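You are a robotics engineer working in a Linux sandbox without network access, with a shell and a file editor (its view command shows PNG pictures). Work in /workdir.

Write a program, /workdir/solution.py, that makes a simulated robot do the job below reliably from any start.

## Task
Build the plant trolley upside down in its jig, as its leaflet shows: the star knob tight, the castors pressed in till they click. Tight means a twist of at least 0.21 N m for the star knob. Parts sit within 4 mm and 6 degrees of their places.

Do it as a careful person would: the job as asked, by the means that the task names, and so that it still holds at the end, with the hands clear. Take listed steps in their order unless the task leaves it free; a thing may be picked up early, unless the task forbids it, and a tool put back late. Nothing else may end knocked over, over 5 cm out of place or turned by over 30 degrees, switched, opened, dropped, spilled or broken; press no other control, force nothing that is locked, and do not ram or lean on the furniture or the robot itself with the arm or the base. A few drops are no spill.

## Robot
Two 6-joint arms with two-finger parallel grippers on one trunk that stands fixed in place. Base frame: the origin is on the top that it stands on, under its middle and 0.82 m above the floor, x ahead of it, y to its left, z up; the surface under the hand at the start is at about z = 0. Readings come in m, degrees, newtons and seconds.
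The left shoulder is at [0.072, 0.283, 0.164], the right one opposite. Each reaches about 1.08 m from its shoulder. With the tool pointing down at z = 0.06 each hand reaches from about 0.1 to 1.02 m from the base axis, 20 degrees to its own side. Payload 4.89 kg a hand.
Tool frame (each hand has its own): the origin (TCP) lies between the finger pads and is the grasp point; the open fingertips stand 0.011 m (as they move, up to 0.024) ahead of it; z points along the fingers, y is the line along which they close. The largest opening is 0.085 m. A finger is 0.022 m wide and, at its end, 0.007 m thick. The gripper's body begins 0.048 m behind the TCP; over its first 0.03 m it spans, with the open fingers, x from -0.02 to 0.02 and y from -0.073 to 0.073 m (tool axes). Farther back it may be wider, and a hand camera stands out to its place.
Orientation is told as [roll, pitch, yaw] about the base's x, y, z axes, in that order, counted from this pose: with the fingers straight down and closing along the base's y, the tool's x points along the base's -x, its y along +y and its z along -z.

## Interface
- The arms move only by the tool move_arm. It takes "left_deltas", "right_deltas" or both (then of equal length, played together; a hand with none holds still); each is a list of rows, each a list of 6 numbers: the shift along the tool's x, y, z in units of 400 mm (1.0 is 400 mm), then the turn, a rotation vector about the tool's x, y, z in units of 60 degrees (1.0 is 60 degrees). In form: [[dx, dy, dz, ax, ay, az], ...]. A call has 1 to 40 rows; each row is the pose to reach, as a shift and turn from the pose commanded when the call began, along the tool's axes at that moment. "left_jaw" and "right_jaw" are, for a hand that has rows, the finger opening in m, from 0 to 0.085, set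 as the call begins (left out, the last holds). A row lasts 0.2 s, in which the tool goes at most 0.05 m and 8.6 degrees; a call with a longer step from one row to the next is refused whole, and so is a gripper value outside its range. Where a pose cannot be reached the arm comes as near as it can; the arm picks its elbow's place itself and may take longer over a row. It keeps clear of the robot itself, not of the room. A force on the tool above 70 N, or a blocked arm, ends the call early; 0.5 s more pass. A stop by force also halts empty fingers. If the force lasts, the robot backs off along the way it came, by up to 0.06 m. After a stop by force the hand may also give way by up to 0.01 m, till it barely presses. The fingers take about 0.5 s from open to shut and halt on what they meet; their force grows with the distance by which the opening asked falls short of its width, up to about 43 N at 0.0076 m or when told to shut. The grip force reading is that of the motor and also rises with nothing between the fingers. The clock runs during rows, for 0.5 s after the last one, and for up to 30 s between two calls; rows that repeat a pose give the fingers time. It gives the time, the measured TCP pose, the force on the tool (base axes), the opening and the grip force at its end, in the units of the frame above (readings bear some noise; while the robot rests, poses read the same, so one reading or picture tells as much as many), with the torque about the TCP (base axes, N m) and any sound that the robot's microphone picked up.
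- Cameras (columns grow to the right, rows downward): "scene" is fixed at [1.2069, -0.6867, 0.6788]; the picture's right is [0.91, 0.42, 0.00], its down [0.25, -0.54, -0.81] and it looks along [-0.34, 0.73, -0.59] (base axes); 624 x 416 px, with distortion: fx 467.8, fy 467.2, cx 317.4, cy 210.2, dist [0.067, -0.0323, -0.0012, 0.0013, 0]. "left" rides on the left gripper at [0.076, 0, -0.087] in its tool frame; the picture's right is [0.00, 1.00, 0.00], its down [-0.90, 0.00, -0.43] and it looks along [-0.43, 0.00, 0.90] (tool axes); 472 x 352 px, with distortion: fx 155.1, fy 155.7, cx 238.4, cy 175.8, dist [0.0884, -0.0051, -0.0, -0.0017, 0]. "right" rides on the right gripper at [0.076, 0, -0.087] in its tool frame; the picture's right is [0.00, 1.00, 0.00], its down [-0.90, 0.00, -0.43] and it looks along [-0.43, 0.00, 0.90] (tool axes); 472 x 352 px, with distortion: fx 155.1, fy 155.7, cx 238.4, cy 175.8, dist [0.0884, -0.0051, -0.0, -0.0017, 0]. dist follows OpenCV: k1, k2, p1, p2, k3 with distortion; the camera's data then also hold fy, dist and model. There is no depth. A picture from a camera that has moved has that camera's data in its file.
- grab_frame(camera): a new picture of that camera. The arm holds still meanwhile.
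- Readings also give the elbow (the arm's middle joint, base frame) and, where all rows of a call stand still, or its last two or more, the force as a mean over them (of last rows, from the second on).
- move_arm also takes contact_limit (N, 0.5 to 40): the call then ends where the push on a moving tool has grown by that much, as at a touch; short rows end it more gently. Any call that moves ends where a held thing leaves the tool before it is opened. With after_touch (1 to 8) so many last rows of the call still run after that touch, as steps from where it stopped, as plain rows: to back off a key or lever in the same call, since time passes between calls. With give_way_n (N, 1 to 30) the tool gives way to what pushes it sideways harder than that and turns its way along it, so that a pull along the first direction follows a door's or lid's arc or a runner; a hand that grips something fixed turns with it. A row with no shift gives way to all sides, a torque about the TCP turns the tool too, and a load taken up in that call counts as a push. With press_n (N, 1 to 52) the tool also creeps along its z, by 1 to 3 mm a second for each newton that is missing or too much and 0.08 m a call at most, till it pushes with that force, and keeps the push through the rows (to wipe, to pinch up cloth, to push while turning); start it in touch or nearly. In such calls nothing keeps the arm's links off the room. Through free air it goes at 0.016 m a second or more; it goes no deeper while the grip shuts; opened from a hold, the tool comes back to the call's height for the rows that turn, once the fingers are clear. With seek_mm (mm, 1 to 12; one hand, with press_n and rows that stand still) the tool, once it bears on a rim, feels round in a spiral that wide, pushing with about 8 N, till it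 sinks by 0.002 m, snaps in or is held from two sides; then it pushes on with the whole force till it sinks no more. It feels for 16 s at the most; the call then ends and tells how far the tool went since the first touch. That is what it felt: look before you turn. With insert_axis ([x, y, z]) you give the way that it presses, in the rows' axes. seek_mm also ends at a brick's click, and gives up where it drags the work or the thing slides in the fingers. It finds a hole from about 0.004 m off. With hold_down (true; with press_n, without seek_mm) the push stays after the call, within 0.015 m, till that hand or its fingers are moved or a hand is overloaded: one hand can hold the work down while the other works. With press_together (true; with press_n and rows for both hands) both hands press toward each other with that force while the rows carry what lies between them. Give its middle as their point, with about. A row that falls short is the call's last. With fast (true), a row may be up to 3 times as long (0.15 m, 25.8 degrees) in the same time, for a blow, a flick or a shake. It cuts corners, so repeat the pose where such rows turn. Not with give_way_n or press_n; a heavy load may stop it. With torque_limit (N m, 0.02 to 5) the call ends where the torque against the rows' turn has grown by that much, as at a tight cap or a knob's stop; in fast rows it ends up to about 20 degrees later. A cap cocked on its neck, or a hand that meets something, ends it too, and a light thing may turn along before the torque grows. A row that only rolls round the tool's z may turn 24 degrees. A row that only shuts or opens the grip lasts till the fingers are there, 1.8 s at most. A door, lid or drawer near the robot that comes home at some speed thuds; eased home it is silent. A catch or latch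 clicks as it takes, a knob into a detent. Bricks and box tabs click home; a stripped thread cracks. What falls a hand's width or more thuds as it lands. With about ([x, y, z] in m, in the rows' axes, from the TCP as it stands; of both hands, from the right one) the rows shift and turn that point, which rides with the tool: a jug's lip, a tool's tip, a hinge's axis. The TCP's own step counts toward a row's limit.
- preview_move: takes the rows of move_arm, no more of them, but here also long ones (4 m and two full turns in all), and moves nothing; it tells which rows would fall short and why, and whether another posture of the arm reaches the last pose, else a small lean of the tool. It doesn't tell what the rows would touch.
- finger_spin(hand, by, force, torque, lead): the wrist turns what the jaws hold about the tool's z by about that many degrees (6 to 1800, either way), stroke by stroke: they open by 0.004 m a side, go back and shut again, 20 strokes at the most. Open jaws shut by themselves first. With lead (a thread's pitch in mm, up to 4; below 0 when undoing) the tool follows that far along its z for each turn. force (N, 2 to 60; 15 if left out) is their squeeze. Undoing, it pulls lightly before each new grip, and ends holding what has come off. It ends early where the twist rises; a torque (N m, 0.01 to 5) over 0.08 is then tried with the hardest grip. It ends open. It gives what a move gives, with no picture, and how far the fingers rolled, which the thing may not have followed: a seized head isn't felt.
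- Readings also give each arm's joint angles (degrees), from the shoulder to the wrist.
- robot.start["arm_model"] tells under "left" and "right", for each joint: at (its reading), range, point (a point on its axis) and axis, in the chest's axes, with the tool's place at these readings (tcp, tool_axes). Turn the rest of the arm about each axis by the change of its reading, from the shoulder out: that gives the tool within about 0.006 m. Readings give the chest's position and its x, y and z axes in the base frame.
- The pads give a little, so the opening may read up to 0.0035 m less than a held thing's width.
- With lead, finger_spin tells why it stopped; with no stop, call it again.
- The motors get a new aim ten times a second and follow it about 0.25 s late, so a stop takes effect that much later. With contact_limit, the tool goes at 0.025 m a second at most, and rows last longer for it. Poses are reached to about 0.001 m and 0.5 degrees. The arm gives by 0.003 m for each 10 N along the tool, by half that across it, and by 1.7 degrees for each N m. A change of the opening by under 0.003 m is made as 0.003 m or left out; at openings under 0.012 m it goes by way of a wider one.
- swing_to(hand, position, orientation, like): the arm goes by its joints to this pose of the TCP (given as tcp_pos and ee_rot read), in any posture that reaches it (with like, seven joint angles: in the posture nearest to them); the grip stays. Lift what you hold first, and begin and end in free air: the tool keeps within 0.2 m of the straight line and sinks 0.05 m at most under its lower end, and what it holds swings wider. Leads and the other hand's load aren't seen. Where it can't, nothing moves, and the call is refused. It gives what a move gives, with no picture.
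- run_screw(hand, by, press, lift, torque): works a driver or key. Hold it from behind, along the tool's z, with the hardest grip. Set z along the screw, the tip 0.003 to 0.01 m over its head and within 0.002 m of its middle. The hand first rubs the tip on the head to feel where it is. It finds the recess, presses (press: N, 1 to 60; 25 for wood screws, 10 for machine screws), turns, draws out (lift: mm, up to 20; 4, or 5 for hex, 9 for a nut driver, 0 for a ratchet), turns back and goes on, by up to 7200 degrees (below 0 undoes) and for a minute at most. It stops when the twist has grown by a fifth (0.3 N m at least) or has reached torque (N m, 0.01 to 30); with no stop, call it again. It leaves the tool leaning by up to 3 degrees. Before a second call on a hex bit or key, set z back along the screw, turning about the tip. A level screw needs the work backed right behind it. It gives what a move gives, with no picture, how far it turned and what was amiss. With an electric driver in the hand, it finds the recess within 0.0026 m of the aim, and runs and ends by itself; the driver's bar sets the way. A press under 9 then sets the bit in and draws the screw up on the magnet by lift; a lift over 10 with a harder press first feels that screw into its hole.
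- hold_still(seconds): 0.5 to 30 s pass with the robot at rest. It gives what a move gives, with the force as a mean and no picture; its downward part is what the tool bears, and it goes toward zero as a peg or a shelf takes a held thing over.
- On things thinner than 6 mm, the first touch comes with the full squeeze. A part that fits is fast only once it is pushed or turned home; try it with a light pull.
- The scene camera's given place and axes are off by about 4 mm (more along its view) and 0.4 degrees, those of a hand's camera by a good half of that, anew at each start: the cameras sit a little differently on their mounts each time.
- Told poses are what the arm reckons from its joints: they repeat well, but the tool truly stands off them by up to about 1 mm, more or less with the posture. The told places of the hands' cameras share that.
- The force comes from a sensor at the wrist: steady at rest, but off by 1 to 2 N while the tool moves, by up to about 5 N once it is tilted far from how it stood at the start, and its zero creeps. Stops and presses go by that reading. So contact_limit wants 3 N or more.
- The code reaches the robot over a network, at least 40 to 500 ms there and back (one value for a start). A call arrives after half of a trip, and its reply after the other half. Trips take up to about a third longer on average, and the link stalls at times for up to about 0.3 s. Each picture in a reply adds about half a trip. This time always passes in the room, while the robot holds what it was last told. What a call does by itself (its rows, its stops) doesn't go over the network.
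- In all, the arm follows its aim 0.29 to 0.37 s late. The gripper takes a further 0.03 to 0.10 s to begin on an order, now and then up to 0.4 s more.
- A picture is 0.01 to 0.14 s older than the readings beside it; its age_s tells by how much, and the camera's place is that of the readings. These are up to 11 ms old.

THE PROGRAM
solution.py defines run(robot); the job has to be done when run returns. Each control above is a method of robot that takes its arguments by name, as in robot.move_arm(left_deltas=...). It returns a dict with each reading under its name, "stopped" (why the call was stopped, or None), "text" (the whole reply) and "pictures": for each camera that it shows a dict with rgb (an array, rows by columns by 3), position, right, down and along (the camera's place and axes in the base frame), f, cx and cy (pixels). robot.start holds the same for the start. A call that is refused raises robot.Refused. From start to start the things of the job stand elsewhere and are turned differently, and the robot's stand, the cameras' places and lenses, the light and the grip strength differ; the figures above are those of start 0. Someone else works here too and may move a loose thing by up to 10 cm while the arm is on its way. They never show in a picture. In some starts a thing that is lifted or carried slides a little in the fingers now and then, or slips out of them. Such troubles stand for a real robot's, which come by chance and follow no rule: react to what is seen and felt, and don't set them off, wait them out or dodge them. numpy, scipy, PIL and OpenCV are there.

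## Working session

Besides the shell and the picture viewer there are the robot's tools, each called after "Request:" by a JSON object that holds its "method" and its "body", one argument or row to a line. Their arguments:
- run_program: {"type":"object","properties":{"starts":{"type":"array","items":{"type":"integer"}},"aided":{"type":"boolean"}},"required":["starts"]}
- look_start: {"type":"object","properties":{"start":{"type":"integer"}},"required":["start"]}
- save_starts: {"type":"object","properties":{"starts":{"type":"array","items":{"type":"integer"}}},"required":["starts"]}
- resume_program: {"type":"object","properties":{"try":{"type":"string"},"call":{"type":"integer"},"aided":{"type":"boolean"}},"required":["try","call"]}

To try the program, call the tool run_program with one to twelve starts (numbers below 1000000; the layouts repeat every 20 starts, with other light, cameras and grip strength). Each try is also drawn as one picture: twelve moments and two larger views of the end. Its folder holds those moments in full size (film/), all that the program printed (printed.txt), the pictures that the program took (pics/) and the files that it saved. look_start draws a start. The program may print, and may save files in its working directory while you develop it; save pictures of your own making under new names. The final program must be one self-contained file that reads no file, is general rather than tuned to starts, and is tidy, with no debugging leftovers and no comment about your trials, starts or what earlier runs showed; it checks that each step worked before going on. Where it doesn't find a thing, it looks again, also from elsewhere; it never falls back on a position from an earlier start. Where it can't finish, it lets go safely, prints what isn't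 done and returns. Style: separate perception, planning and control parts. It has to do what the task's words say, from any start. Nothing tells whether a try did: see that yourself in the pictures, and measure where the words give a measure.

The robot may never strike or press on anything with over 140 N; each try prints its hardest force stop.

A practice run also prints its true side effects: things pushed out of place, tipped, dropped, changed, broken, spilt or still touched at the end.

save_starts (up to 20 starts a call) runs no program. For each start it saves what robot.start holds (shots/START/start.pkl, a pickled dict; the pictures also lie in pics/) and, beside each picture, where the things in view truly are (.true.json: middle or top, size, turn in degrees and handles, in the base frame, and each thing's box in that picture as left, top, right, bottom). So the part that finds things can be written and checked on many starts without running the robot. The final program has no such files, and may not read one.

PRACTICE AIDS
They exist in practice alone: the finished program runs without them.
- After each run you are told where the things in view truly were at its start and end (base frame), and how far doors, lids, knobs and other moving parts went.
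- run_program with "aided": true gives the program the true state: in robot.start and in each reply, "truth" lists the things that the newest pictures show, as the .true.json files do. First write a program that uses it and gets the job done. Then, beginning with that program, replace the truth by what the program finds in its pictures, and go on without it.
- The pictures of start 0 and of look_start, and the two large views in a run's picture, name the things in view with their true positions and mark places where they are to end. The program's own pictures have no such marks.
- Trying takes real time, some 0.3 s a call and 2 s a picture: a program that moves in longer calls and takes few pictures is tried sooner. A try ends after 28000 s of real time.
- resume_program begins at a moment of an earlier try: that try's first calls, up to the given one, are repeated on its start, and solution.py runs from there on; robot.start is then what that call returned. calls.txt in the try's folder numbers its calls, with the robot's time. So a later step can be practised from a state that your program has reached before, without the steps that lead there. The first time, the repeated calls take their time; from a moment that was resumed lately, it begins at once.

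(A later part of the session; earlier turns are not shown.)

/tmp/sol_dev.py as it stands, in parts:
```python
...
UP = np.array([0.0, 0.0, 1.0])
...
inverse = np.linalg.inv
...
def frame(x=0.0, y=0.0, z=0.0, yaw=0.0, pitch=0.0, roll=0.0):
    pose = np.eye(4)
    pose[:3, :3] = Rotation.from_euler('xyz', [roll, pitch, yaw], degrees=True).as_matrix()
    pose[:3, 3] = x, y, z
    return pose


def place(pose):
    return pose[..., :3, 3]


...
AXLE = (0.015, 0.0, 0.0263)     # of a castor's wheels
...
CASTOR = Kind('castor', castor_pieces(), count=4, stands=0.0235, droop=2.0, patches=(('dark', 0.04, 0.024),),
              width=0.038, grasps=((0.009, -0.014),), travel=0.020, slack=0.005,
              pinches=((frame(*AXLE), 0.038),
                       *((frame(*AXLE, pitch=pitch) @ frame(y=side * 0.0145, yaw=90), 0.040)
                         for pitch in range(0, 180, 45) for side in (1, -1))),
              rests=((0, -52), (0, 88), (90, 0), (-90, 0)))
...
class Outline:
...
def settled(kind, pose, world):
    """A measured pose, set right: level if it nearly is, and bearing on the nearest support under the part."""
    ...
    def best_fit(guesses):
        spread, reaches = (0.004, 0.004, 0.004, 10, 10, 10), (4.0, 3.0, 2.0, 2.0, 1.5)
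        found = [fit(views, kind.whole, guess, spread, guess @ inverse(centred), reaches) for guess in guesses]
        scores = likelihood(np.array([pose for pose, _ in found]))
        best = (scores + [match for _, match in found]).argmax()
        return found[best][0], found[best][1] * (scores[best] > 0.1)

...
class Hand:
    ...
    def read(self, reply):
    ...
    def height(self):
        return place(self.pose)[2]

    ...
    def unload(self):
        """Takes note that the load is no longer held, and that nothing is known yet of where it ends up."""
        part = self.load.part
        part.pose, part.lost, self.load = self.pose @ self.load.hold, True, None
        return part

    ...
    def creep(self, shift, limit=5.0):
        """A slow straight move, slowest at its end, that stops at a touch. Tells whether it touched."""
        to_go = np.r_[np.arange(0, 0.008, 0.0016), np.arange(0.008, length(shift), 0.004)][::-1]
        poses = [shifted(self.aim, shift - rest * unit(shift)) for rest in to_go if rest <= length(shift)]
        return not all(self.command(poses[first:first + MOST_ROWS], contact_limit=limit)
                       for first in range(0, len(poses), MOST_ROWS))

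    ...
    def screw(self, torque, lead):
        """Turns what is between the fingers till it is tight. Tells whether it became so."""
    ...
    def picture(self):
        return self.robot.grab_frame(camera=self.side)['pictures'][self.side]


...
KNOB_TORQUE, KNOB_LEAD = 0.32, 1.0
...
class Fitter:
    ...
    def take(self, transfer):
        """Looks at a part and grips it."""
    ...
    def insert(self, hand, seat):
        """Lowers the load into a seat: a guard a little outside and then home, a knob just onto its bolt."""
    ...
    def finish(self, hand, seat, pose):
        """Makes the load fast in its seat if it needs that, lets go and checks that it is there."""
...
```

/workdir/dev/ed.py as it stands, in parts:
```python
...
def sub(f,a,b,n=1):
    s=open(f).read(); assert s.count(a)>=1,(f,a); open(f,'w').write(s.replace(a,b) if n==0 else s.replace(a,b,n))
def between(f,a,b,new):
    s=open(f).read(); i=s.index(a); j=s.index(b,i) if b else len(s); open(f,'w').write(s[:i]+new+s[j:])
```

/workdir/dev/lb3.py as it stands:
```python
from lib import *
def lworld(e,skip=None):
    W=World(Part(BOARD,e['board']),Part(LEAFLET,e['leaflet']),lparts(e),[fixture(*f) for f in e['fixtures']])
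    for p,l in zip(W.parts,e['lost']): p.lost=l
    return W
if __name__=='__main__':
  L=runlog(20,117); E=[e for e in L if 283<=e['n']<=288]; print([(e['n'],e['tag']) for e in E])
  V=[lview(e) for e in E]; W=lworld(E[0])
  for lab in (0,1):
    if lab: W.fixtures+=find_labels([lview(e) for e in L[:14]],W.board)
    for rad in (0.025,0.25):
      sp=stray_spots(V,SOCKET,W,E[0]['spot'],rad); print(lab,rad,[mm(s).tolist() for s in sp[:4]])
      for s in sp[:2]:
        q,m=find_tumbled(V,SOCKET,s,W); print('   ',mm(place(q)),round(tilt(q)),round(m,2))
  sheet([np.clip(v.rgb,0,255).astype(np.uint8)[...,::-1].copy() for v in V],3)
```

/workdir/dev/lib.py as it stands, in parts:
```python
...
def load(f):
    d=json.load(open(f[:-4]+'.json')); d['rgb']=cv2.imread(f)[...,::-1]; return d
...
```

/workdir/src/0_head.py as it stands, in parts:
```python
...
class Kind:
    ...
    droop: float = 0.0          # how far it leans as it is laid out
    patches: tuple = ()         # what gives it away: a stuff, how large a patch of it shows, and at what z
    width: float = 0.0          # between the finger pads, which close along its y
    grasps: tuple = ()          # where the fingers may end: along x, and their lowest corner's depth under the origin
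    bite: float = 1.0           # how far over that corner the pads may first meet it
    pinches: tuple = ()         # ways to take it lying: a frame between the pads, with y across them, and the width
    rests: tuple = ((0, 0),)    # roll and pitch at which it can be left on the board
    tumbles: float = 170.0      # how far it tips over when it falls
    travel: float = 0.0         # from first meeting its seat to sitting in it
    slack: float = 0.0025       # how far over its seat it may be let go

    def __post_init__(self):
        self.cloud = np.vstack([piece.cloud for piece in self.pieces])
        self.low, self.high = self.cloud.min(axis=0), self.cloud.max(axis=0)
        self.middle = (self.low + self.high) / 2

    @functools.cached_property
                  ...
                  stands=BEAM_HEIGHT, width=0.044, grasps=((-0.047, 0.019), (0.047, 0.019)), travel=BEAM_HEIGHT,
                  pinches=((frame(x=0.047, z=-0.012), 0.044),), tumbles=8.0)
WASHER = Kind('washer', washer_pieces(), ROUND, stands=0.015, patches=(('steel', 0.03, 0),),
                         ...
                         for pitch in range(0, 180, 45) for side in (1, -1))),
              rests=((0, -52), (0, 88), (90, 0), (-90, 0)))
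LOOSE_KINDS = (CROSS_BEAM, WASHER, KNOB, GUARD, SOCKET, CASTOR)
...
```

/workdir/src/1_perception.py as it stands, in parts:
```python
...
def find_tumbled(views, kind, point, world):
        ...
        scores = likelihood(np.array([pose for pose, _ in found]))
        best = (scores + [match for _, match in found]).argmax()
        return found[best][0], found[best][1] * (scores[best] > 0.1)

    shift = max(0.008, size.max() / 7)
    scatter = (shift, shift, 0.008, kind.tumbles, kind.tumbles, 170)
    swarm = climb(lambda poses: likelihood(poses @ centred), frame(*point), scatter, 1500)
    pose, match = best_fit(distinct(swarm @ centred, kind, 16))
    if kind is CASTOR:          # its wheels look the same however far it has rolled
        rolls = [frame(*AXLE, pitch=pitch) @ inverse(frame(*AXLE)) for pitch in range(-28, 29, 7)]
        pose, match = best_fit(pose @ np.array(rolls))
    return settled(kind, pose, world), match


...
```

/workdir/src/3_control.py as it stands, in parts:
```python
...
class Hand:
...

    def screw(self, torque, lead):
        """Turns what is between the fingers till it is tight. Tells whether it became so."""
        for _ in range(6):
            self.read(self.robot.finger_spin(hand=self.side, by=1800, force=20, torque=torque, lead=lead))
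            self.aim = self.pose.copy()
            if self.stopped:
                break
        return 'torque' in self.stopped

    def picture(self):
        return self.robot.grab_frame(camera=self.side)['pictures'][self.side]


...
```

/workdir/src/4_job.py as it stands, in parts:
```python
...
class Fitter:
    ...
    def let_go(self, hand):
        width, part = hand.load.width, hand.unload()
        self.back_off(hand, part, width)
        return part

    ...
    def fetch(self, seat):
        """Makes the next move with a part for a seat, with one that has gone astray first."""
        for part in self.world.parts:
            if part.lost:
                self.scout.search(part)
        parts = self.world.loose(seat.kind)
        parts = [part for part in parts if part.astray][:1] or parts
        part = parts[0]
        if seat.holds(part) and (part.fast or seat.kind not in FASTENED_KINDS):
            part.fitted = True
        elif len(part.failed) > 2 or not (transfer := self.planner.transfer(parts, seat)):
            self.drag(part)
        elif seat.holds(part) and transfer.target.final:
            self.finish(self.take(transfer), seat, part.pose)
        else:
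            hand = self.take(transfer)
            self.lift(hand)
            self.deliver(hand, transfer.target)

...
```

```bash
cd /workdir; cat dev/ed.py dev/lib.py dev/tail.py dev/tb.py dev/runs.txt; ls dev runs
```

```text
import os; os.chdir('/workdir')
H,P,G,C,J=['src/'+f for f in ('0_head.py','1_perception.py','2_planning.py','3_control.py','4_job.py')]
def sub(f,a,b,n=1):
    s=open(f).read(); assert s.count(a)>=1,(f,a); open(f,'w').write(s.replace(a,b) if n==0 else s.replace(a,b,n))
def between(f,a,b,new):
    s=open(f).read(); i=s.index(a); j=s.index(b,i) if b else len(s); open(f,'w').write(s[:i]+new+s[j:])
import glob, json, os, pickle, sys, cv2, numpy as np
src=''.join(open(f).read() for f in sorted(glob.glob('/workdir/src/[0-9]_*.py')))
open('/tmp/sol_dev.py','w').write(src); sys.path.insert(0,'/tmp')
from sol_dev import *
import sol_dev as S
np.set_printoptions(precision=4,suppress=True,linewidth=170)
def load(f):
    d=json.load(open(f[:-4]+'.json')); d['rgb']=cv2.imread(f)[...,::-1]; return d
CAMT=CAMERA_IN_TOOL
BRD=Part(BOARD,frame(0.855,0.09,0.012))
def hview(f,w=0.085,mount=np.zeros(6)):
    v=View(load(f),mount); v.tool=v.told@inverse(CAMT); v.screens=[(v.tool,gripper_pieces(w))]; v.balance(BRD); return v
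def overlay(v,items,sc=5,half=45,centre=None,label=''):
    if centre is None:
        k,p=items[0]; centre=v.project(carried(p,[(k.low+k.high)/2]))[0]
    x0,y0=np.round(centre-half).astype(int)
    M=np.array([[sc,0,(0.5-x0)*sc-0.5],[0,sc,(0.5-y0)*sc-0.5]],float)
    im=cv2.warpAffine(np.clip(v.rgb,0,255).astype(np.uint8)[...,::-1].copy(),M,(2*half*sc,2*half*sc),flags=cv2.INTER_CUBIC)
    for k,p in items:
        o=outline_of(v,k,p)
        if not len(o.points): continue
        px=v.project(carried(p,o.points)); g,t=nearest_edges(v,px,o,1.5)
        for q,gg,tt in zip(px,g,t):
            cv2.circle(im,tuple(int(a) for a in np.round(M@[q[0],q[1],1])),1,(0,255,255) if tt>0.5 and abs(gg)<0.9 else (0,0,255),-1)
    cv2.putText(im,label,(3,14),0,0.45,(255,0,255),1)
    return im
def sheet(ims,cols,out='/tmp/m.png'):
    ims=list(ims); h=max(i.shape[0] for i in ims); w=max(i.shape[1] for i in ims)
    ims=[cv2.copyMakeBorder(i,0,h-i.shape[0],0,w-i.shape[1],0) for i in ims]
    while len(ims)%cols: ims.append(np.zeros_like(ims[0]))
    cv2.imwrite(out,np.vstack([np.hstack(ims[i:i+cols]) for i in range(0,len(ims),cols)]))
KINDS={k.name:k for k in LOOSE_KINDS+(STUDDED_BEAM,)}
NAMES = {'studded beam':'studded beam','cross beam': 'cross beam', 'washer': 'wide washer', 'star knob': 'star knob', 'end guard': 'end guard', 'socket': 'castor socket', 'castor': 'twin castor'}
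def runlog(r,st='*'):
    d=glob.glob('/workdir/runs/%03d_start%s'%(r,st))[0]; L=pickle.load(open(d+'/log.pkl','rb'))
    for e in L: e['run']=r
    last={e['side']:e['mount'] for e in L}
    if r<=17:
        f='/tmp/mount_%d_%s.pkl'%(r,st)
        if not os.path.exists(f):
            for e in L: e['final']=np.zeros(6)
            E=[e for e in L if e['n']<45 and e['tag'] not in('pick','put','grip')][:14]; V=[lview(e) for e in E]
            marks=find_marks(V[:8],World(Part(BOARD,E[0]['board']),Part(LEAFLET,E[0]['leaflet'])))
            m={s:calibrate([v for v in V if v.side==s],marks) for s in SIDES}; print(r,st,[(mm(x[0][:3]),np.degrees(x[0][3:]).round(2),x[1:]) for x in m.values()])
            pickle.dump({s:m[s][0] for s in SIDES},open(f,'wb'))
        last=pickle.load(open(f,'rb'))
    for e in L: e['final']=last[e['side']]
    return L
def lview(e,final=True):
    d=dict(e['pic']); d['rgb']=cv2.imdecode(d['rgb'],1)
    v=View.of_hand(d,e['tool'],e['opening'],e['final'] if final else e['mount'],e['side']); v.balance(Part(BOARD,e['board'])); return v
def lparts(e): return [Part(KINDS[n],p.copy(),f) for n,p,f in e['parts']]
def mm(v): return np.round(np.asarray(v)*1000,1)


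# ---------------- DEV ONLY ----------------
import pickle, time, traceback, sys
np.set_printoptions(precision=1, suppress=True, linewidth=200)
LOG = []
class G: robot = None; station = None; world = None
NAMES = {'studded beam': 'studded beam', 'cross beam': 'cross beam', 'washer': 'wide washer', 'star knob': 'star knob', 'end guard': 'end guard', 'socket': 'castor socket', 'castor': 'twin castor'}
class Rec:
    def __init__(s, r): s.r = r; s.start = r.start; s.n = 0; s.truth = []; s.t = 0; s.last = None; s.calls = open('trace.txt', 'w'); s.log = open('log.txt', 'w'); s.Refused = r.Refused
    def __getattr__(s, name):
        def call(**kw):
            o = getattr(s.r, name)(**kw); s.n += 1
            if name == 'grab_frame':
                s.truth = o.get('truth', []); print(s.n, name, kw, file=s.calls); return o
            s.t = o['time']; s.last = o
            side = kw.get('hand') or ('left' if 'left_deltas' in kw else 'right')
            extra = [l[:170] for l in o['text'].split('\n') if l and not l.startswith(('left_', 'right_', 'chest', 'time', 'left joints', 'right joints', 'truth')) and 'as much as was asked' not in l]
            k = {a: (len(b) if 'deltas' in a else round(b, 4) if isinstance(b, float) else b) for a, b in kw.items() if a != 'insert_axis'}
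            print(s.n, '%.1f' % s.t, name, k, o[side + '_tcp_pos'], o[side + '_ee_rot'], 'F', o[side + '_ft_force'], 'T', o[side + '_torque'], 'w', o[side + '_width'], 'j7', o[side + '_joint angles'][6], extra or '', file=s.calls, flush=True)
            odd = [e for e in extra if not any(w in e for w in ('force on the tool changed', 'sank and bears', 'strokes', 'camera', 'picture', 'stops so far', 'hardest press'))]
            if odd: say('   !', name, odd, loud=any(not any(w in e for w in ('since the first touch', 'fingers rolled', 'heard: snap', 'rose to the torque')) for e in odd))
            return o
        return call
def say(*a, loud=False):
    for f in [G.robot.log] + [sys.stdout] * bool(loud): print('[%d %.0f]' % (G.robot.n, G.robot.t), *a, flush=True, file=f)
def mm(v): return np.round(np.asarray(v) * 1000, 1)
def nearest_truth(kind, pose):
    ts = [t for t in G.robot.truth if t['name'] == NAMES.get(kind.name)]
    return min(ts, key=lambda t: length(np.array(t['centre']) - Part(kind, pose).middle), default=None)
def truth_gap(kind, pose):
    t = nearest_truth(kind, pose)
    if t is None: return None
    d = np.array(t['centre']) - Part(kind, pose).middle - (0, 0, 0.006 * (kind is STUDDED_BEAM))
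    return d, 0 if kind.turns is ROUND or kind is KNOB else (t['yaw'] - heading(pose) + 180 / len(kind.turns)) % (360 / len(kind.turns)) - 180 / len(kind.turns), t['tilt'] - tilt(pose)
def vs_truth(kind, pose):
    g = truth_gap(kind, pose)
    return '' if g is None else 'true-est %s dyaw %.0f dtilt %.0f' % (mm(g[0]), g[1], g[2])
def off(kind, pose):
    g = truth_gap(kind, pose); return g is not None and (length(g[0]) > 0.0045 or abs(g[1]) > 4 or abs(g[2]) > 4)
def wrap(cls, name):
    def deco(f):
        old = getattr(cls, name); setattr(cls, name, lambda self, *a, **k: f(old, self, *a, **k))
    return deco
def wrapf(name):
    def deco(f):
        old = globals()[name]; globals()[name] = lambda *a, **k: f(old, *a, **k)
    return deco
def dump_part(p): return (p.kind.name, p.pose.copy(), p.fitted)
def pstr(pose): return '%s yaw %.0f tilt %.0f' % (mm(place(pose)), heading(pose), tilt(pose))
@wrap(Station, '__init__')
def _(old, self, *a): old(self, *a); G.station = self; G.world = self.world
@wrap(Hand, 'picture')
def _(old, self):
    pic = old(self); w = G.world; fr = sys._getframe(3)
    while fr.f_code.co_name in ('views_of', '<listcomp>', '<genexpr>', '<lambda>', '_'): fr = fr.f_back
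    loc = fr.f_locals; part = loc.get('part'); seat = loc.get('seat')
    d = dict(pic); d['rgb'] = cv2.imencode('.png', np.asarray(pic['rgb']))[1]
    LOG.append(dict(n=G.robot.n, side=self.side, pic=d, tool=self.pose.copy(), opening=self.opening, tag={'take': 'grip' if self.load else 'pick', 'carry': 'put'}.get(fr.f_code.co_name, fr.f_code.co_name), mount=G.station.mounts[self.side].copy(),
                    load=(w.parts.index(self.load.part), self.load.hold.copy(), self.load.width) if self.load else None, truth=G.robot.truth, parts=[dump_part(p) for p in w.parts], lost=[p.lost for p in w.parts],
                    fixtures=[(f.pose.copy(), f.kind.low, f.kind.high) for f in w.fixtures], spot=loc.get('spot'),
                    part=w.parts.index(part) if part in w.parts else None, seat=(w.parts.index(seat.base), seat.offset) if seat and seat.base in w.parts else None, board=w.board.pose.copy(), leaflet=w.leaflet.pose.copy()))
    return pic
@wrap(Scout, 'take_stock')
def _(old, self, views):
    r = old(self, views)
    say('stock', r, [(p.kind.name, np.round(place(p.pose)[:2], 3).tolist(), round(heading(p.pose))) for p in self.world.parts], loud=not r); return r
@wrap(Scout, 'survey')
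def _(old, self):
    r = old(self); say('board', mm(place(self.world.board.pose)), 'leaflet', mm(place(self.world.leaflet.pose)), round(heading(self.world.leaflet.pose), 1)); return r
@wrapf('calibrate')
def _(old, views, marks):
    r = old(views, marks); say('mount', mm(r[0][:3]), np.round(np.degrees(r[0][3:]), 2).tolist(), r[1], '%.2f' % r[2], 'marks', len(marks)); return r
LAST = [0]; FITS = []
@wrapf('fit')
def _(old, *a, **k):
    r = old(*a, **k); LAST[0] = r[1]; FITS.append(r[1]); return r
@wrapf('sight')
def _(old, view, part, *a, **k):
    before = part.pose.copy(); ok = old(view, part, *a, **k)
    say('sight', part.kind.name, ok, '%.2f' % LAST[0], 'moved', mm(place(part.pose) - place(before)), '%.1f' % wrapped(heading(part.pose) - heading(before)), vs_truth(part.kind, part.pose), loud=not ok or off(part.kind, part.pose))
    return ok
@wrapf('find_held')
def _(old, view, tool, load):
    FITS.clear(); h = old(view, tool, load); F = FITS[0 if load.match else 3:]; r = h, tilt(inverse(load.hold) @ h) > 4 or length(place(h) - place(load.hold)) > 0.007; k = load.part.kind; best = [max(F)]
    say('held', k.name, 'SLID' * bool(r[1]), 'nom %.2f best %.2f' % (F[0], best[0]), 'shift', mm(place(r[0]) - place(load.hold)), 'turn', np.degrees(twist_between(load.hold, r[0])[3:]), vs_truth(k, tool @ r[0]), loud=r[1] or best[0] < 0.5 or off(k, tool @ r[0])); return h
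@wrapf('find_gripped')
def _(old, view, tool, load):
    r = old(view, tool, load); say('gripped', '%.2f' % r[1], 'shift', mm(place(r[0]) - place(load.hold)), vs_truth(load.part.kind, tool @ r[0])); return r
@wrapf('find_tumbled')
def _(old, views, kind, point, world):
    r = old(views, kind, point, world)
    say('tumbled', kind.name, 'at', mm(point), '->', pstr(r[0]), 'match %.2f' % r[1], vs_truth(kind, r[0]), loud=True); return r
@wrap(Hand, 'lower')
def _(old, self, height, *a):
    try: return old(self, height, *a)
    finally: say('lowered', mm(self.height - height))
@wrap(Planner, 'transfer')
def _(old, self, parts, seat):
    t0 = time.time(); tr = old(self, parts, seat)
    if tr is None: say('== no transfer', seat.kind.name, loud=True)
    else: say('== plan', tr.part.kind.name, tr.side, pstr(tr.part.pose), 'cost %.1f' % tr.cost, 'plain' if tr.grip.plain else 'pinch %.0f' % (1000 * tr.grip.width), 'lean %.0f' % (180 - tilt(tr.pick)), '->', 'seat' if tr.target.final else 'stop', pstr(tr.target.pose), '%.0fs' % (time.time() - t0), loud=tr.part.astray and tr.cost > 12)
    return tr
@wrap(Planner, 'target')
def _(old, self, side, load, seat):
    r = old(self, side, load, seat); say('== target', load.doubts, r and ('seat' if r.final else 'stop', pstr(r.pose)), loud=True); return r
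@wrap(Fitter, 'take')
def _(old, self, tr):
    h = old(self, tr); say('gripped w', h.opening); return h
@wrap(Fitter, 'drag')
def _(old, self, part):
    say('drag', part.kind.name, pstr(part.pose), loud=True); return old(self, part)
@wrap(Fitter, 'stamp')
def _(old, self, hand, part):
    r = old(self, hand, part); say('stamp', r, loud=True); return r
@wrap(Scout, 'study')
def _(old, self, part, spot):
    say('study', part.kind.name, mm(spot), loud=True); return old(self, part, spot)
@wrap(Scout, 'search')
def _(old, self, part):
    try: return old(self, part)
    finally: say('searched', part.kind.name, not part.lost, pstr(part.pose), vs_truth(part.kind, part.pose), [(t['centre'], t['yaw'], t['tilt']) for t in [nearest_truth(part.kind, part.pose)] if t], loud=True)
@wrap(Setback, '__init__')
def _(old, self, *a): old(self, *a); say('setback:', *a)
@wrap(Hand, 'press')
def _(old, self, *a):
    z = self.height; r = old(self, *a); say('press', r, 'F', self.force, 'sank', mm(z - self.height), loud=not r); return r
_run = run
def run(robot):
    G.robot = Rec(robot); t0 = time.time()
    try: _run(G.robot)
    except Exception: traceback.print_exc(file=sys.stdout)
    finally:
        pickle.dump(LOG, open('log.pkl', 'wb')); say('real %.0f s, cpu %.0f s' % (time.time() - t0, time.process_time()), loud=True)
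from lb3 import *
import warnings; warnings.simplefilter('ignore')
RUNS=[x for x in eval(open('/workdir/dev/runs.txt').read()) if x[0]>=18]
def groups(L):
    G=[]
    for e in L:
        if e['tag']=='study':
            if G and e['n']-G[-1][-1]['n']<=3 and np.allclose(e['spot'],G[-1][-1]['spot']): G[-1].append(e)
            else: G.append([e])
    return G
if __name__=='__main__':
  names=sys.argv[3:]; k=0
  for r,st in RUNS:
    L=runlog(r,st); labels=None
    for g in groups(L):
        e=g[0]; W=lworld(e); part=W.parts[e['part']]
        if part.kind.name.split()[-1] not in names: continue
        k+=1
        if k%int(sys.argv[2])!=int(sys.argv[1]): continue
        W.fixtures=[f for f in W.fixtures if f.kind.high[2]-f.kind.low[2]>0.003]+[Part(LABEL,frame(0.995,0.06,0.012),True)]
        V=[lview(x) for x in g]; sp=stray_spots(V,part.kind,W,e['spot'],0.025)
        if not sp: print(r,st,e['n'],part.kind.name,'no spot'); continue
        q,m=find_tumbled(V,part.kind,sp[0],W); c=Part(part.kind,q).middle
        ts=[t for x in g for t in x['truth'] if t['name']==NAMES[part.kind.name]]; t=min(ts,key=lambda t:length(np.array(t['centre'])-c))
        print(r,st,e['n'],part.kind.name,'m %.2f err %.1f tilt %.0f/%d'%(m,1e3*length(np.array(t['centre'])-c),tilt(q),t['tilt']),flush=True)
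[(14,100),(14,101),(14,102),(14,103),(15,104),(17,105),(17,106),(18,107),(18,108),(18,109),(18,110),(19,111),(19,112),(19,113),(19,114),(19,116),(20,117),(20,118),(20,119),(20,120),(21,121),(21,122),(21,123),(21,124),(21,125),(21,126),(22,127),(22,128),(22,129),(22,130),(22,131),(22,132),(23,133),(23,134),(23,135),(23,136),(23,137),(23,138),(27,139),(27,140),(27,141),(27,143),(27,144),(27,145),(27,146)]dev:
arm2.py
base.py
c0.npy
c1.py
c2.py
e1.py
e2.py
e3.py
e4.py
e5.py
e6.py
e7.py
e8.py
ed.py
geo.py
held.py
kin.py
lb.py
lb2.py
lb3.py
lean.py
lean2.py
lf.py
lf2.py
lib.py
mont.py
p1.py
p10.py
p11.py
p12.py
p2.py
p3.py
p4.py
p5.py
p6.py
p7.py
p8.py
p9.py
q1.py
q10.py
q11.py
q12.py
q13.py
q2.py
q3.py
q4.py
q5.py
q6.py
q7.py
q8.py
q9.py
r1.py
r2.py
r3.py
r4.py
r5.py
r6.py
r7.py
r8.py
reg.py
runs.txt
s1.py
s10.py
s11.py
s12.py
s13.py
s14.py
s15.py
s16.py
s17.py
s2.py
s3.py
s4.py
s5.py
s6.py
s7.py
s8.py
s9.py
sg.py
show.py
sv.py
t1.py
t2.py
t3.py
t4.py
t5.py
tail.py
tail_drop.py
tail_inj.py
tail_survey.py
tb.py
tf.py
u1.py
u2.py
u3.py
u4.py
u5.py
u6.py
u7.py
u8.py
unused.py

runs:
002_start1
003_start0
004_start0
005_start0
006_start0
007_start0
008_start0
009_start0
010_start0
011_start19
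012_start19
013_start19
013_start3
013_start8
014_start100
014_start101
014_start102
014_start103
015_start104
016_start105
016_start106
017_start105
017_start106
018_start107
018_start108
018_start109
018_start110
019_start111
019_start112
019_start113
019_start114
019_start116
020_start117
020_start118
020_start119
020_start120
021_start121
021_start122
021_start123
021_start124
021_start125
021_start126
022_start127
022_start128
022_start129
022_start130
022_start131
022_start132
023_start133
023_start134
023_start135
023_start136
023_start137
023_start138
027_start139
027_start140
027_start141
027_start143
027_start144
027_start145
027_start146
```

```bash
cd /workdir; grep -n "finger_spin" runs/027_start145/trace.txt runs/027_start139/trace.txt | cut -c1-620; grep -n -i "knob" runs/027_start145/log.txt | cut -c1-220
```

```text
runs/027_start145/trace.txt:112:112 341.4 finger_spin {'hand': 'left', 'by': 1800, 'force': 20, 'torque': 0.32, 'lead': 1.0} [0.8546, 0.0901, 0.0804] [1.0, 0.4, -168.8] F [-1.2, -0.8, -0.9] T [0.11, -0.17, 0.01] w 0.0485 j7 -155.5 ['fingers rolled: 950.0', 'strokes: 6']
runs/027_start145/trace.txt:113:113 408.3 finger_spin {'hand': 'left', 'by': 1800, 'force': 20, 'torque': 0.32, 'lead': 1.0} [0.8544, 0.0907, 0.0855] [-0.8, -0.5, 11.5] F [-0.9, 0.0, -0.8] T [0.03, -0.1, 0.02] w 0.0 j7 24.9 ['fingers rolled: 720.0', 'strokes: 5', 'stopped: the grip shut on nothing']
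runs/027_start145/trace.txt:133:133 486.6 finger_spin {'hand': 'left', 'by': 1800, 'force': 20, 'torque': 0.32, 'lead': 1.0} [0.8549, 0.0893, 0.0707] [0.1, -0.3, -28.4] F [-1.3, 0.1, -1.5] T [0.0, -0.17, 0.0] w 0.0485 j7 -14.7 ['fingers rolled: 484.0', 'strokes: 5', 'stopped: the twist at the wrist rose to the torque asked for']
runs/027_start139/trace.txt:89:89 269.5 finger_spin {'hand': 'left', 'by': 1800, 'force': 20, 'torque': 0.32, 'lead': 1.0} [0.8564, 0.0892, 0.0762] [-0.4, -0.6, -169.2] F [0.5, -0.5, -0.2] T [0.02, 0.08, 0.0] w 0.0483 j7 -155.6 ['fingers rolled: 950.0', 'strokes: 6']
runs/027_start139/trace.txt:90:90 335.0 finger_spin {'hand': 'left', 'by': 1800, 'force': 20, 'torque': 0.32, 'lead': 1.0} [0.8559, 0.0894, 0.0762] [0.1, -0.7, -169.1] F [0.3, -0.7, -0.3] T [0.06, 0.03, 0.01] w 0.0483 j7 -155.5 ['fingers rolled: 900.0', 'strokes: 6']
runs/027_start139/trace.txt:91:91 371.6 finger_spin {'hand': 'left', 'by': 1800, 'force': 20, 'torque': 0.32, 'lead': 1.0} [0.8554, 0.0895, 0.0761] [-1.1, -0.1, -80.1] F [0.5, 0.2, -0.3] T [-0.05, 0.07, 0.01] w 0.0483 j7 -66.7 ['fingers rolled: 304.0', 'strokes: 4', 'stopped: the twist at the wrist rose to the torque asked for']
3:[34 79] stock False [('studded beam', [0.855, 0.09], 90), ('cross beam', [0.855, -0.125], 0), ('washer', [0.95, 0.199], 0), ('star knob', [0.759, 0.2], 0), ('end guard', [0.82, -0.207], 180), ('end guard', [0.82, -0.29
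4:[58 146] stock True [('studded beam', [0.855, 0.09], 90), ('cross beam', [0.855, -0.125], 0), ('washer', [0.95, 0.199], 0), ('star knob', [0.759, 0.2], 0), ('end guard', [0.82, -0.207], 180), ('end guard', [0.82, -0.29
23:[96 236] == plan star knob left [759.4 199.7  33. ] yaw 0 tilt 0 cost 0.3 plain lean 0 -> seat [855.   88.2  60. ] yaw 60 tilt 0 0s
24:[99 244] sight star knob True 1.00 moved [0.4 0.1 0. ] -0.0 true-est [ 0.2 -0.9  0.5] dyaw 0 dtilt -0
27:[107 255] held star knob  nom 0.62 best 0.62 shift [-0.  -0.1 -0. ] turn [-0.  0. -0.] true-est [ 1.  -1.  -0.2] dyaw 0 dtilt -0
32:[117 415] sight star knob True 1.00 moved [ 0.1 -1.3  0. ] -18.3 true-est [ 0.7 -0.2  1.5] dyaw 0 dtilt 0
33:[117 415] setback: the star knob does not seem to sit right
34:[117 415] study star knob [854.3  90.2  49.5]
35:[124 429] tumbled star knob at [856.7  90.   45.6] -> [855.2  89.7  60. ] yaw -30 tilt 0 match 0.89 true-est [-0.8 -0.8  1.5] dyaw 0 dtilt -0
36:[124 429] searched star knob True [855.2  89.7  60. ] yaw -30 tilt 0 true-est [-0.8 -0.8  1.5] dyaw 0 dtilt -0 [([0.855, 0.09, 0.051], -156.0, 0)]
37:[124 429] == plan star knob left [855.2  89.7  60. ] yaw -30 tilt 0 cost 0.3 plain lean 0 -> seat [855.   90.6  60. ] yaw 120 tilt 0 0s
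38:[127 442] sight star knob True 1.00 moved [0.4 0.1 0. ] -0.4 true-est [-1.2 -0.9  1.5] dyaw 0 dtilt -0
43:[137 490] sight star knob True 0.99 moved [-0.3 -0.7  0. ] 1.5 true-est [-0.9 -1.1 -0.5] dyaw 0 dtilt -0
```

```bash
cd /workdir; cat dev/lb3.py | head -40
```

```text
from lib import *
def lworld(e,skip=None):
    W=World(Part(BOARD,e['board']),Part(LEAFLET,e['leaflet']),lparts(e),[fixture(*f) for f in e['fixtures']])
    for p,l in zip(W.parts,e['lost']): p.lost=l
    return W
if __name__=='__main__':
  L=runlog(20,117); E=[e for e in L if 283<=e['n']<=288]; print([(e['n'],e['tag']) for e in E])
  V=[lview(e) for e in E]; W=lworld(E[0])
  for lab in (0,1):
    if lab: W.fixtures+=find_labels([lview(e) for e in L[:14]],W.board)
    for rad in (0.025,0.25):
      sp=stray_spots(V,SOCKET,W,E[0]['spot'],rad); print(lab,rad,[mm(s).tolist() for s in sp[:4]])
      for s in sp[:2]:
        q,m=find_tumbled(V,SOCKET,s,W); print('   ',mm(place(q)),round(tilt(q)),round(m,2))
  sheet([np.clip(v.rgb,0,255).astype(np.uint8)[...,::-1].copy() for v in V],3)
```

```bash
cd /workdir/dev; python3 tb.py 0 1 beam 2>&1 | tail -30
```

```text
19 116 56 cross beam m 0.78 err 1.5 tilt 9/9
20 120 41 cross beam m 0.91 err 0.7 tilt 0/0
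22 127 56 cross beam m 0.63 err 4.7 tilt 9/9
22 129 58 cross beam m 0.87 err 1.3 tilt 10/10
22 130 81 cross beam m 0.87 err 0.9 tilt 9/9
22 131 58 cross beam m 0.83 err 1.3 tilt 9/9
22 132 56 cross beam m 0.48 err 46.3 tilt 0/0
22 132 63 cross beam m 0.42 err 50.9 tilt 0/0
22 132 70 cross beam no spot
22 132 77 cross beam m 0.36 err 101.7 tilt 0/0
22 132 108 cross beam m 0.53 err 17.7 tilt 0/0
22 132 121 cross beam m 0.67 err 3.2 tilt 0/0
23 138 70 cross beam m 0.46 err 18.2 tilt 0/0
23 138 83 cross beam m 0.56 err 32.8 tilt 2/0
23 138 93 cross beam m 0.92 err 0.6 tilt 0/0
27 140 45 cross beam m 0.45 err 11.3 tilt 0/0
27 140 58 cross beam m 0.91 err 0.2 tilt 0/0
27 143 45 cross beam m 0.45 err 30.8 tilt 0/0
27 143 58 cross beam m 0.40 err 56.8 tilt 0/0
27 143 65 cross beam m 0.92 err 0.6 tilt 0/0
27 143 81 cross beam m 0.42 err 39.7 tilt 0/0
27 143 94 cross beam m 0.46 err 29.5 tilt 0/0
27 143 101 cross beam m 0.54 err 30.3 tilt 1/0
27 143 111 cross beam m 0.51 err 30.8 tilt 0/0
27 143 121 cross beam m 0.49 err 26.4 tilt 0/0
27 143 134 cross beam m 0.46 err 49.6 tilt 0/0
27 143 141 cross beam m 0.44 err 36.9 tilt 0/0
27 143 148 cross beam no spot
27 143 155 cross beam no spot
27 143 186 cross beam m 0.77 err 1.0 tilt 2/0
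```

```bash
cd /workdir/dev; cat > /tmp/e1.py <<'EOF'
import sys; sys.path.insert(0,'/workdir/dev')
from ed import *
sub(J,"""            self.finish(self.take(transfer), seat, part.pose)
""","""            hand = self.take(transfer)
            self.finish(hand, seat, hand.pose @ hand.load.hold)
""")
sub(J,"""            hand.unload()
            part.fast = hand.screw(KNOB_TORQUE, KNOB_LEAD)
""","""            height = place(seat.pose @ inverse(hand.load.hold))[2]
            hand.unload()
            part.fast = hand.screw(KNOB_TORQUE, KNOB_LEAD, height)
""")
between(C,"    def screw(","    def picture(",'''    def screw(self, torque, lead, height):
        """Turns what is between the fingers till it is tight, following it down to a height. Tells whether it is."""
        for _ in range(6):
            self.read(self.robot.finger_spin(hand=self.side, by=1800, force=20, torque=torque, lead=lead))
            self.aim = self.pose.copy()
            if self.stopped:
                return 'torque' in self.stopped
            self.creep((height - self.height) * UP)
        return False

''')
sub(H,"""    travel: float = 0.0         # from first""","""    blind: tuple = ()           # moves that hardly change how it looks
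    travel: float = 0.0         # from first""")
sub(H,"""pinches=((frame(x=0.047, z=-0.012), 0.044),), tumbles=8.0)""","""pinches=((frame(x=0.047, z=-0.012), 0.044),), tumbles=8.0,
                  blind=tuple(frame(x=0.006 * step) for step in range(-18, 19)))""")
sub(H,"""              rests=((0, -52), (0, 88), (90, 0), (-90, 0)))""","""              rests=((0, -52), (0, 88), (90, 0), (-90, 0)),
              blind=tuple(frame(*AXLE, pitch=pitch) @ inverse(frame(*AXLE)) for pitch in range(-28, 29, 7)))""")
between(P,"    if kind is CASTOR:          # its wheels","    return settled(kind, pose, world), match","""    if kind.blind:
        pose, match = best_fit(pose @ np.array(kind.blind))
""")
EOF
python3 /tmp/e1.py; (python3 tb.py 0 2 beam > /tmp/a.txt 2>&1 &) ; sleep 4; time python3 tb.py 1 2 beam > /tmp/b.txt 2>&1; sleep 10; sort -n -k1,1 -k2,2 -k3,3 /tmp/a.txt /tmp/b.txt
```

```text
18 109 45 cross beam m 0.85 err 1.1 tilt 0/0
18 109 59 cross beam m 0.89 err 1.3 tilt 1/0
19 111 56 cross beam m 0.81 err 0.4 tilt 39/38
19 111 63 cross beam m 0.83 err 0.3 tilt 39/38
19 111 73 cross beam m 0.49 err 2.4 tilt 27/37
19 111 86 cross beam m 0.82 err 0.6 tilt 38/37
19 112 70 cross beam m 0.96 err 0.5 tilt 0/0
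19 112 88 cross beam m 0.92 err 0.3 tilt 0/0
19 113 58 cross beam m 0.74 err 2.3 tilt 13/13
19 113 65 cross beam m 0.54 err 1.2 tilt 13/13
19 113 72 cross beam m 0.27 err 24.2 tilt 9/18
19 113 79 cross beam m 0.09 err 13.4 tilt 5/18
19 113 110 cross beam m 0.80 err 1.3 tilt 20/21
19 114 58 cross beam m 0.84 err 0.7 tilt 9/9
19 116 56 cross beam m 0.82 err 1.1 tilt 9/9
20 120 41 cross beam m 0.90 err 0.7 tilt 0/0
22 127 56 cross beam m 0.86 err 3.9 tilt 9/9
22 129 58 cross beam m 0.86 err 1.3 tilt 10/10
22 130 81 cross beam m 0.87 err 0.9 tilt 9/9
22 131 58 cross beam m 0.82 err 1.3 tilt 9/9
22 132 56 cross beam m 0.90 err 0.6 tilt 0/0
22 132 63 cross beam m 0.95 err 0.5 tilt 0/0
22 132 70 cross beam no spot
22 132 77 cross beam m 0.95 err 1.5 tilt 0/0
22 132 108 cross beam m 0.89 err 0.7 tilt 0/0
22 132 121 cross beam m 0.91 err 0.7 tilt 0/0
23 138 70 cross beam m 0.94 err 0.6 tilt 0/0
23 138 83 cross beam m 0.92 err 0.5 tilt 0/0
23 138 93 cross beam m 0.92 err 0.6 tilt 0/0
27 140 45 cross beam m 0.87 err 0.5 tilt 0/0
27 140 58 cross beam m 0.92 err 0.2 tilt 0/0
27 143 45 cross beam m 0.86 err 0.3 tilt 0/0
27 143 58 cross beam m 0.95 err 0.5 tilt 0/0
27 143 65 cross beam m 0.93 err 0.6 tilt 0/0
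27 143 81 cross beam m 0.92 err 0.7 tilt 0/0
27 143 94 cross beam m 0.94 err 0.4 tilt 0/0
27 143 101 cross beam m 0.90 err 1.0 tilt 1/0
27 143 111 cross beam m 0.89 err 0.6 tilt 0/0
27 143 121 cross beam m 0.88 err 0.4 tilt 0/0
27 143 134 cross beam m 0.93 err 0.5 tilt 0/0
27 143 141 cross beam m 0.94 err 0.6 tilt 0/0
27 143 148 cross beam no spot
27 143 155 cross beam no spot
27 143 186 cross beam m 0.91 err 0.6 tilt 0/0
real	4m22.504s
user	4m5.658s
sys	0m4.328s
```

```bash
cd /workdir; grep -n "blind" src/*.py; grep -n "def screw" -A 10 src/3_control.py; grep -n "hand.screw\|self.finish" src/4_job.py; ./build.sh; python3 dev/unused.py; awk 'length>120' src/*.py
```

```text
src/0_head.py:219:    blind: tuple = ()           # moves that hardly change how it looks
src/0_head.py:314:                  blind=tuple(frame(x=0.006 * step) for step in range(-18, 19)))
src/0_head.py:338:              blind=tuple(frame(*AXLE, pitch=pitch) @ inverse(frame(*AXLE)) for pitch in range(-28, 29, 7)))
src/1_perception.py:503:    if kind.blind:
src/1_perception.py:504:        pose, match = best_fit(pose @ np.array(kind.blind))
138:    def screw(self, torque, lead, height):
139-        """Turns what is between the fingers till it is tight, following it down to a height. Tells whether it is."""
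140-        for _ in range(6):
141-            self.read(self.robot.finger_spin(hand=self.side, by=1800, force=20, torque=torque, lead=lead))
142-            self.aim = self.pose.copy()
143-            if self.stopped:
144-                return 'torque' in self.stopped
145-            self.creep((height - self.height) * UP)
146-        return False
147-
148-    def picture(self):
239:            part.fast = hand.screw(KNOB_TORQUE, KNOB_LEAD, height)
267:            self.finish(hand, seat, hand.pose @ hand.load.hold)
280:            self.finish(hand, seat, seat.pose)
2013 solution.py
once: ['__post_init__']
```

```bash
cd /workdir; grep -n -i "castor" runs/027_start141/log.txt | cut -c1-230 | tail -70
```

```text
111:[310 772] == plan castor left [754.4 454.9  35.5] yaw 90 tilt 2 cost 5.9 plain lean 27 -> seat [970.   90.7  45. ] yaw -179 tilt 0 0s
112:[312 777] sight castor True 0.87 moved [ 0.9 -0.1  0. ] 0.3 true-est [-0.3  0.5  0.8] dyaw 0 dtilt 0
115:[322 798] held castor  nom 0.80 best 0.80 shift [-0.   0.1  0. ] turn [ 0. -0. -0.] true-est [-0.5 -0.8  1.4] dyaw -1 dtilt 1
120:[337 816] sight castor True 0.83 moved [ 0.4 -0.   0. ] -0.0 true-est [-0.1 -0.7  0.8] dyaw -1 dtilt 0
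121:[337 816] == plan castor left [840.  455.1  35.5] yaw 89 tilt 2 cost 0.4 plain lean 2 -> seat [853.6 206.1  45. ] yaw 91 tilt 0 0s
122:[340 826] sight castor True 0.90 moved [0.  0.4 0. ] -0.1 true-est [-0.3 -0.2  0.8] dyaw 1 dtilt -0
126:[347 838] setback: the castor slipped out
127:[352 845] study castor [880.6 358.5  25.1]
128:[359 862] tumbled castor at [877.6 361.5  25.1] -> [867.5 356.4  29.3] yaw -42 tilt 41 match 0.37 true-est [-15.9  -0.7   2. ] dyaw 84 dtilt -37
129:[359 862] study castor [790.5 367.4  25.1]
130:[366 888] tumbled castor at [799.5 379.4  37.1] -> [805.3 342.6  33.5] yaw 51 tilt 89 match 0.83 true-est [-0.5 -0.1 -2.7] dyaw -2 dtilt 1
131:[366 888] searched castor True [805.3 342.6  33.5] yaw 51 tilt 89 true-est [-0.5 -0.1 -2.7] dyaw -2 dtilt 1 [([0.803, 0.361, 0.031], 49.0, 90)]
132:[366 888] == plan castor left [805.3 342.6  33.5] yaw 51 tilt 89 cost 23.7 pinch 40 lean 1 -> stop [762.9 224.6  31. ] yaw 180 tilt 90 15s
133:[368 919] sight castor True 0.86 moved [-1.5 -0.2  0. ] -0.9 true-est [ 0.7  0.  -2.7] dyaw -1 dtilt 1
135:[375 929] setback: the fingers missed the castor
136:[376 930] study castor [802.3 361.   33.7]
137:[382 942] tumbled castor at [796.5 394.4  25.1] -> [802.9 360.9  32. ] yaw 49 tilt 91 match 0.81 true-est [ 0.3  0.5 -0.5] dyaw 0 dtilt -1
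138:[382 942] searched castor True [802.9 360.9  32. ] yaw 49 tilt 91 true-est [ 0.3  0.5 -0.5] dyaw 0 dtilt -1 [([0.802, 0.38, 0.031], 49.0, 90)]
139:[382 942] == plan castor left [802.9 360.9  32. ] yaw 49 tilt 91 cost 24.9 pinch 40 lean 1 -> stop [763.1  24.6  31. ] yaw 180 tilt 90 15s
140:[385 973] sight castor True 0.80 moved [0.8 0.4 0. ] 1.5 true-est [-0.1  0.1 -0.5] dyaw -1 dtilt -1
143:[394 990] held castor SLID nom 0.56 best 0.85 shift [-4.6 -0.   7. ] turn [ 8.5  0.  -8.5] true-est [0.8 0.7 0.8] dyaw -2 dtilt -1
144:[394 990] setback: the castor slid in the fingers
147:[395 1009] setback: the castor slipped out
148:[401 1021] study castor [709.9  10.4  25.1]
149:[408 1036] tumbled castor at [709.9  13.4  25.1] -> [683.8  12.5  23.9] yaw 2 tilt 44 match 0.68 true-est [ 0.6 -0.7 -0.2] dyaw -1 dtilt 2
150:[408 1036] searched castor True [683.8  12.5  23.9] yaw 2 tilt 44 true-est [ 0.6 -0.7 -0.2] dyaw -1 dtilt 2 [([0.703, 0.012, 0.024], 1.0, 46)]
151:[408 1036] == plan castor left [683.8  12.5  23.9] yaw 2 tilt 44 cost 6.5 plain lean 17 -> seat [853.6 206.1  45. ] yaw 91 tilt 0 0s
152:[412 1057] sight castor True 0.61 moved [0.6 0.6 0. ] -1.4 true-est [ 0.  -0.9 -0.2] dyaw 0 dtilt 2
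155:[421 1072] held castor  nom 0.69 best 0.69 shift [ 0.  -0.6  0. ] turn [ 0. -0.  0.] true-est [ 0.9  0.1 -0.4] dyaw -0 dtilt 3
160:[432 1085] sight castor True 0.87 moved [1.6 0.3 0. ] -0.1 true-est [-0.3 -0.3  0.8] dyaw -0 dtilt -0
161:[432 1085] == plan castor left [839.7 341.2  35.5] yaw 89 tilt 2 cost 1.3 plain lean 2 -> seat [739.3  88.6  45. ] yaw -179 tilt 0 0s
162:[435 1093] sight castor False 0.37 moved [0. 0. 0.] 0.0 true-est [11.2 -4.9  0.8] dyaw -47 dtilt 2
163:[435 1093] setback: the castor is not where it was
164:[435 1093] study castor [839.8 354.9  48.2]
165:[441 1102] tumbled castor at [856.6 346.5  49.1] -> [841.3 341.2  34. ] yaw 43 tilt 0 match 0.83 true-est [-0.  -0.2  1.8] dyaw -1 dtilt 4
166:[441 1102] searched castor True [841.3 341.2  34. ] yaw 43 tilt 0 true-est [-0.  -0.2  1.8] dyaw -1 dtilt 4 [([0.851, 0.35, 0.049], 42.0, 4)]
167:[441 1102] == plan castor left [841.3 341.2  34. ] yaw 43 tilt 0 cost 2.5 plain lean 0 -> seat [739.3  88.6  45. ] yaw -179 tilt 0 0s
168:[443 1116] sight castor True 0.77 moved [ 0.1 -0.2  0. ] 0.2 true-est [-0.1 -0.1  1.8] dyaw -1 dtilt 4
171:[452 1132] held castor  nom 0.62 best 0.62 shift [ 0.  -0.1 -0. ] turn [-0.  0.  0.] true-est [-0.1 -1.   1.9] dyaw -1 dtilt 4
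176:[463 1146] sight castor True 0.85 moved [ 1.1 -0.   0. ] 0.4 true-est [ 0.1 -0.1  0.8] dyaw -1 dtilt -0
177:[463 1146] == plan castor left [755.  339.7  35.5] yaw 91 tilt 2 cost 3.0 plain lean 14 -> seat [856.5 -25.9  45. ] yaw 91 tilt 0 0s
178:[465 1150] sight castor True 0.67 moved [-1.8  1.3  0. ] 8.6 true-est [ 1.  -0.6  0.8] dyaw 5 dtilt 1
182:[472 1162] setback: the castor slipped out
183:[477 1170] study castor [715.6 277.4  25.1]
184:[484 1185] tumbled castor at [715.6 280.4  25.1] -> [693.3 282.2  19. ] yaw -115 tilt 87 match 0.70 true-est [-0.4 -0.2  1.1] dyaw 40 dtilt 7
185:[484 1185] searched castor True [693.3 282.2  19. ] yaw -115 tilt 87 true-est [-0.4 -0.2  1.1] dyaw 40 dtilt 7 [([0.705, 0.279, 0.034], -75.0, 94)]
186:[484 1185] == plan castor left [693.3 282.2  19. ] yaw -115 tilt 87 cost 15.6 pinch 38 lean 28 -> stop [749.9  13.6  25.9] yaw 90 tilt 52 18s
187:[486 1218] sight castor True 0.54 moved [-2.  -0.9  0. ] 1.6 true-est [1.5 0.4 1.1] dyaw 38 dtilt 7
190:[495 1234] held castor  nom 0.69 best 0.69 shift [0.  0.4 0. ] turn [ 0. -0. -0.] true-est [-0.7 -0.  -2.4] dyaw -0 dtilt 6
191:[499 1240] study castor [749.8  11.1  45.7]
192:[506 1256] tumbled castor at [754.9 -19.6  25.1] -> [749.4   7.8  29.7] yaw -81 tilt 114 match 0.74 true-est [ 0.9 -0.5 -0.5] dyaw -3 dtilt 4
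193:[506 1256] searched castor True [749.4   7.8  29.7] yaw -81 tilt 114 true-est [ 0.9 -0.5 -0.5] dyaw -3 dtilt 4 [([0.752, -0.01, 0.036], -84.0, 118)]
194:[506 1256] == plan castor right [749.4   7.8  29.7] yaw -81 tilt 114 cost 16.7 pinch 38 lean 9 -> stop [ 775.1 -286.4   25.9] yaw 90 tilt 52 16s
195:[509 1291] sight castor True 0.45 moved [ 0.5 -0.2  0. ] -1.2 true-est [ 0.7 -0.3 -0.5] dyaw -2 dtilt 4
198:[517 1303] held castor  nom 0.47 best 0.63 shift [0. 0. 0.] turn [ 0. -0. -0.] true-est [ 0.4 -0.4  1.1] dyaw -0 dtilt 5
199:[521 1313] study castor [ 775.5 -288.8   42.8]
200:[527 1324] tumbled castor at [ 779.1 -304.6   25.1] -> [ 776.2 -277.1   22.9] yaw -80 tilt 96 match 0.65 true-est [-0.  -0.5 -0.8] dyaw -5 dtilt -6
201:[527 1324] searched castor True [ 776.2 -277.1   22.9] yaw -80 tilt 96 true-est [-0.  -0.5 -0.8] dyaw -5 dtilt -6 [([0.776, -0.292, 0.034], -85.0, 90)]
202:[527 1324] == plan castor right [ 776.2 -277.1   22.9] yaw -80 tilt 96 cost 14.7 pinch 38 lean 6 -> stop [ 775.1 -286.4   25.9] yaw 90 tilt 52 17s
203:[530 1354] sight castor True 0.45 moved [-1.2  0.2  0. ] -0.0 true-est [ 1.2 -0.7 -0.8] dyaw -5 dtilt -6
206:[538 1366] held castor  nom 0.46 best 0.68 shift [-0. -0.  0.] turn [ 0. -0. -0.] true-est [-0.3 -1.  -0.7] dyaw -0 dtilt -6
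207:[542 1376] study castor [ 775.3 -289.2   47.4]
208:[548 1386] tumbled castor at [ 854.1 -277.5   37.1] -> [ 856.9 -311.3   52.2] yaw -178 tilt 98 match 0.00 true-est [ -79.7 -126.7  -24.3] dyaw -107 dtilt -47
209:[554 1406] study castor [ 791.2 -418.6   25.1]
210:[561 1421] tumbled castor at [ 785.2 -418.6   25.1] -> [ 779.7 -447.2   16.1] yaw 77 tilt 52 match 0.79 true-est [ 0.6 -0.7 -0.8] dyaw -2 dtilt -1
211:[561 1421] searched castor True [ 779.7 -447.2   16.1] yaw 77 tilt 52 true-est [ 0.6 -0.7 -0.8] dyaw -2 dtilt -1 [([0.785, -0.43, 0.013], 75.0, 51)]
212:[561 1421] == plan castor right [ 779.7 -447.2   16.1] yaw 77 tilt 52 cost 6.2 plain lean 40 -> seat [856.5 -25.9  45. ] yaw 91 tilt 0 0s
213:[564 1436] sight castor True 0.61 moved [0.4 0.4 0. ] 1.8 true-est [ 0.7 -1.3 -0.8] dyaw -4 dtilt -1
216:[572 1448] held castor  nom 0.73 best 0.73 shift [-0.   0.3  0. ] turn [0. 0. 0.] true-est [ 1.4 -1.  -0.7] dyaw -2 dtilt 1
221:[585 1464] sight castor True 0.91 moved [0.1 0.8 0. ] -1.3 true-est [ 0.9 -1.3  0.8] dyaw -0 dtilt -0
```

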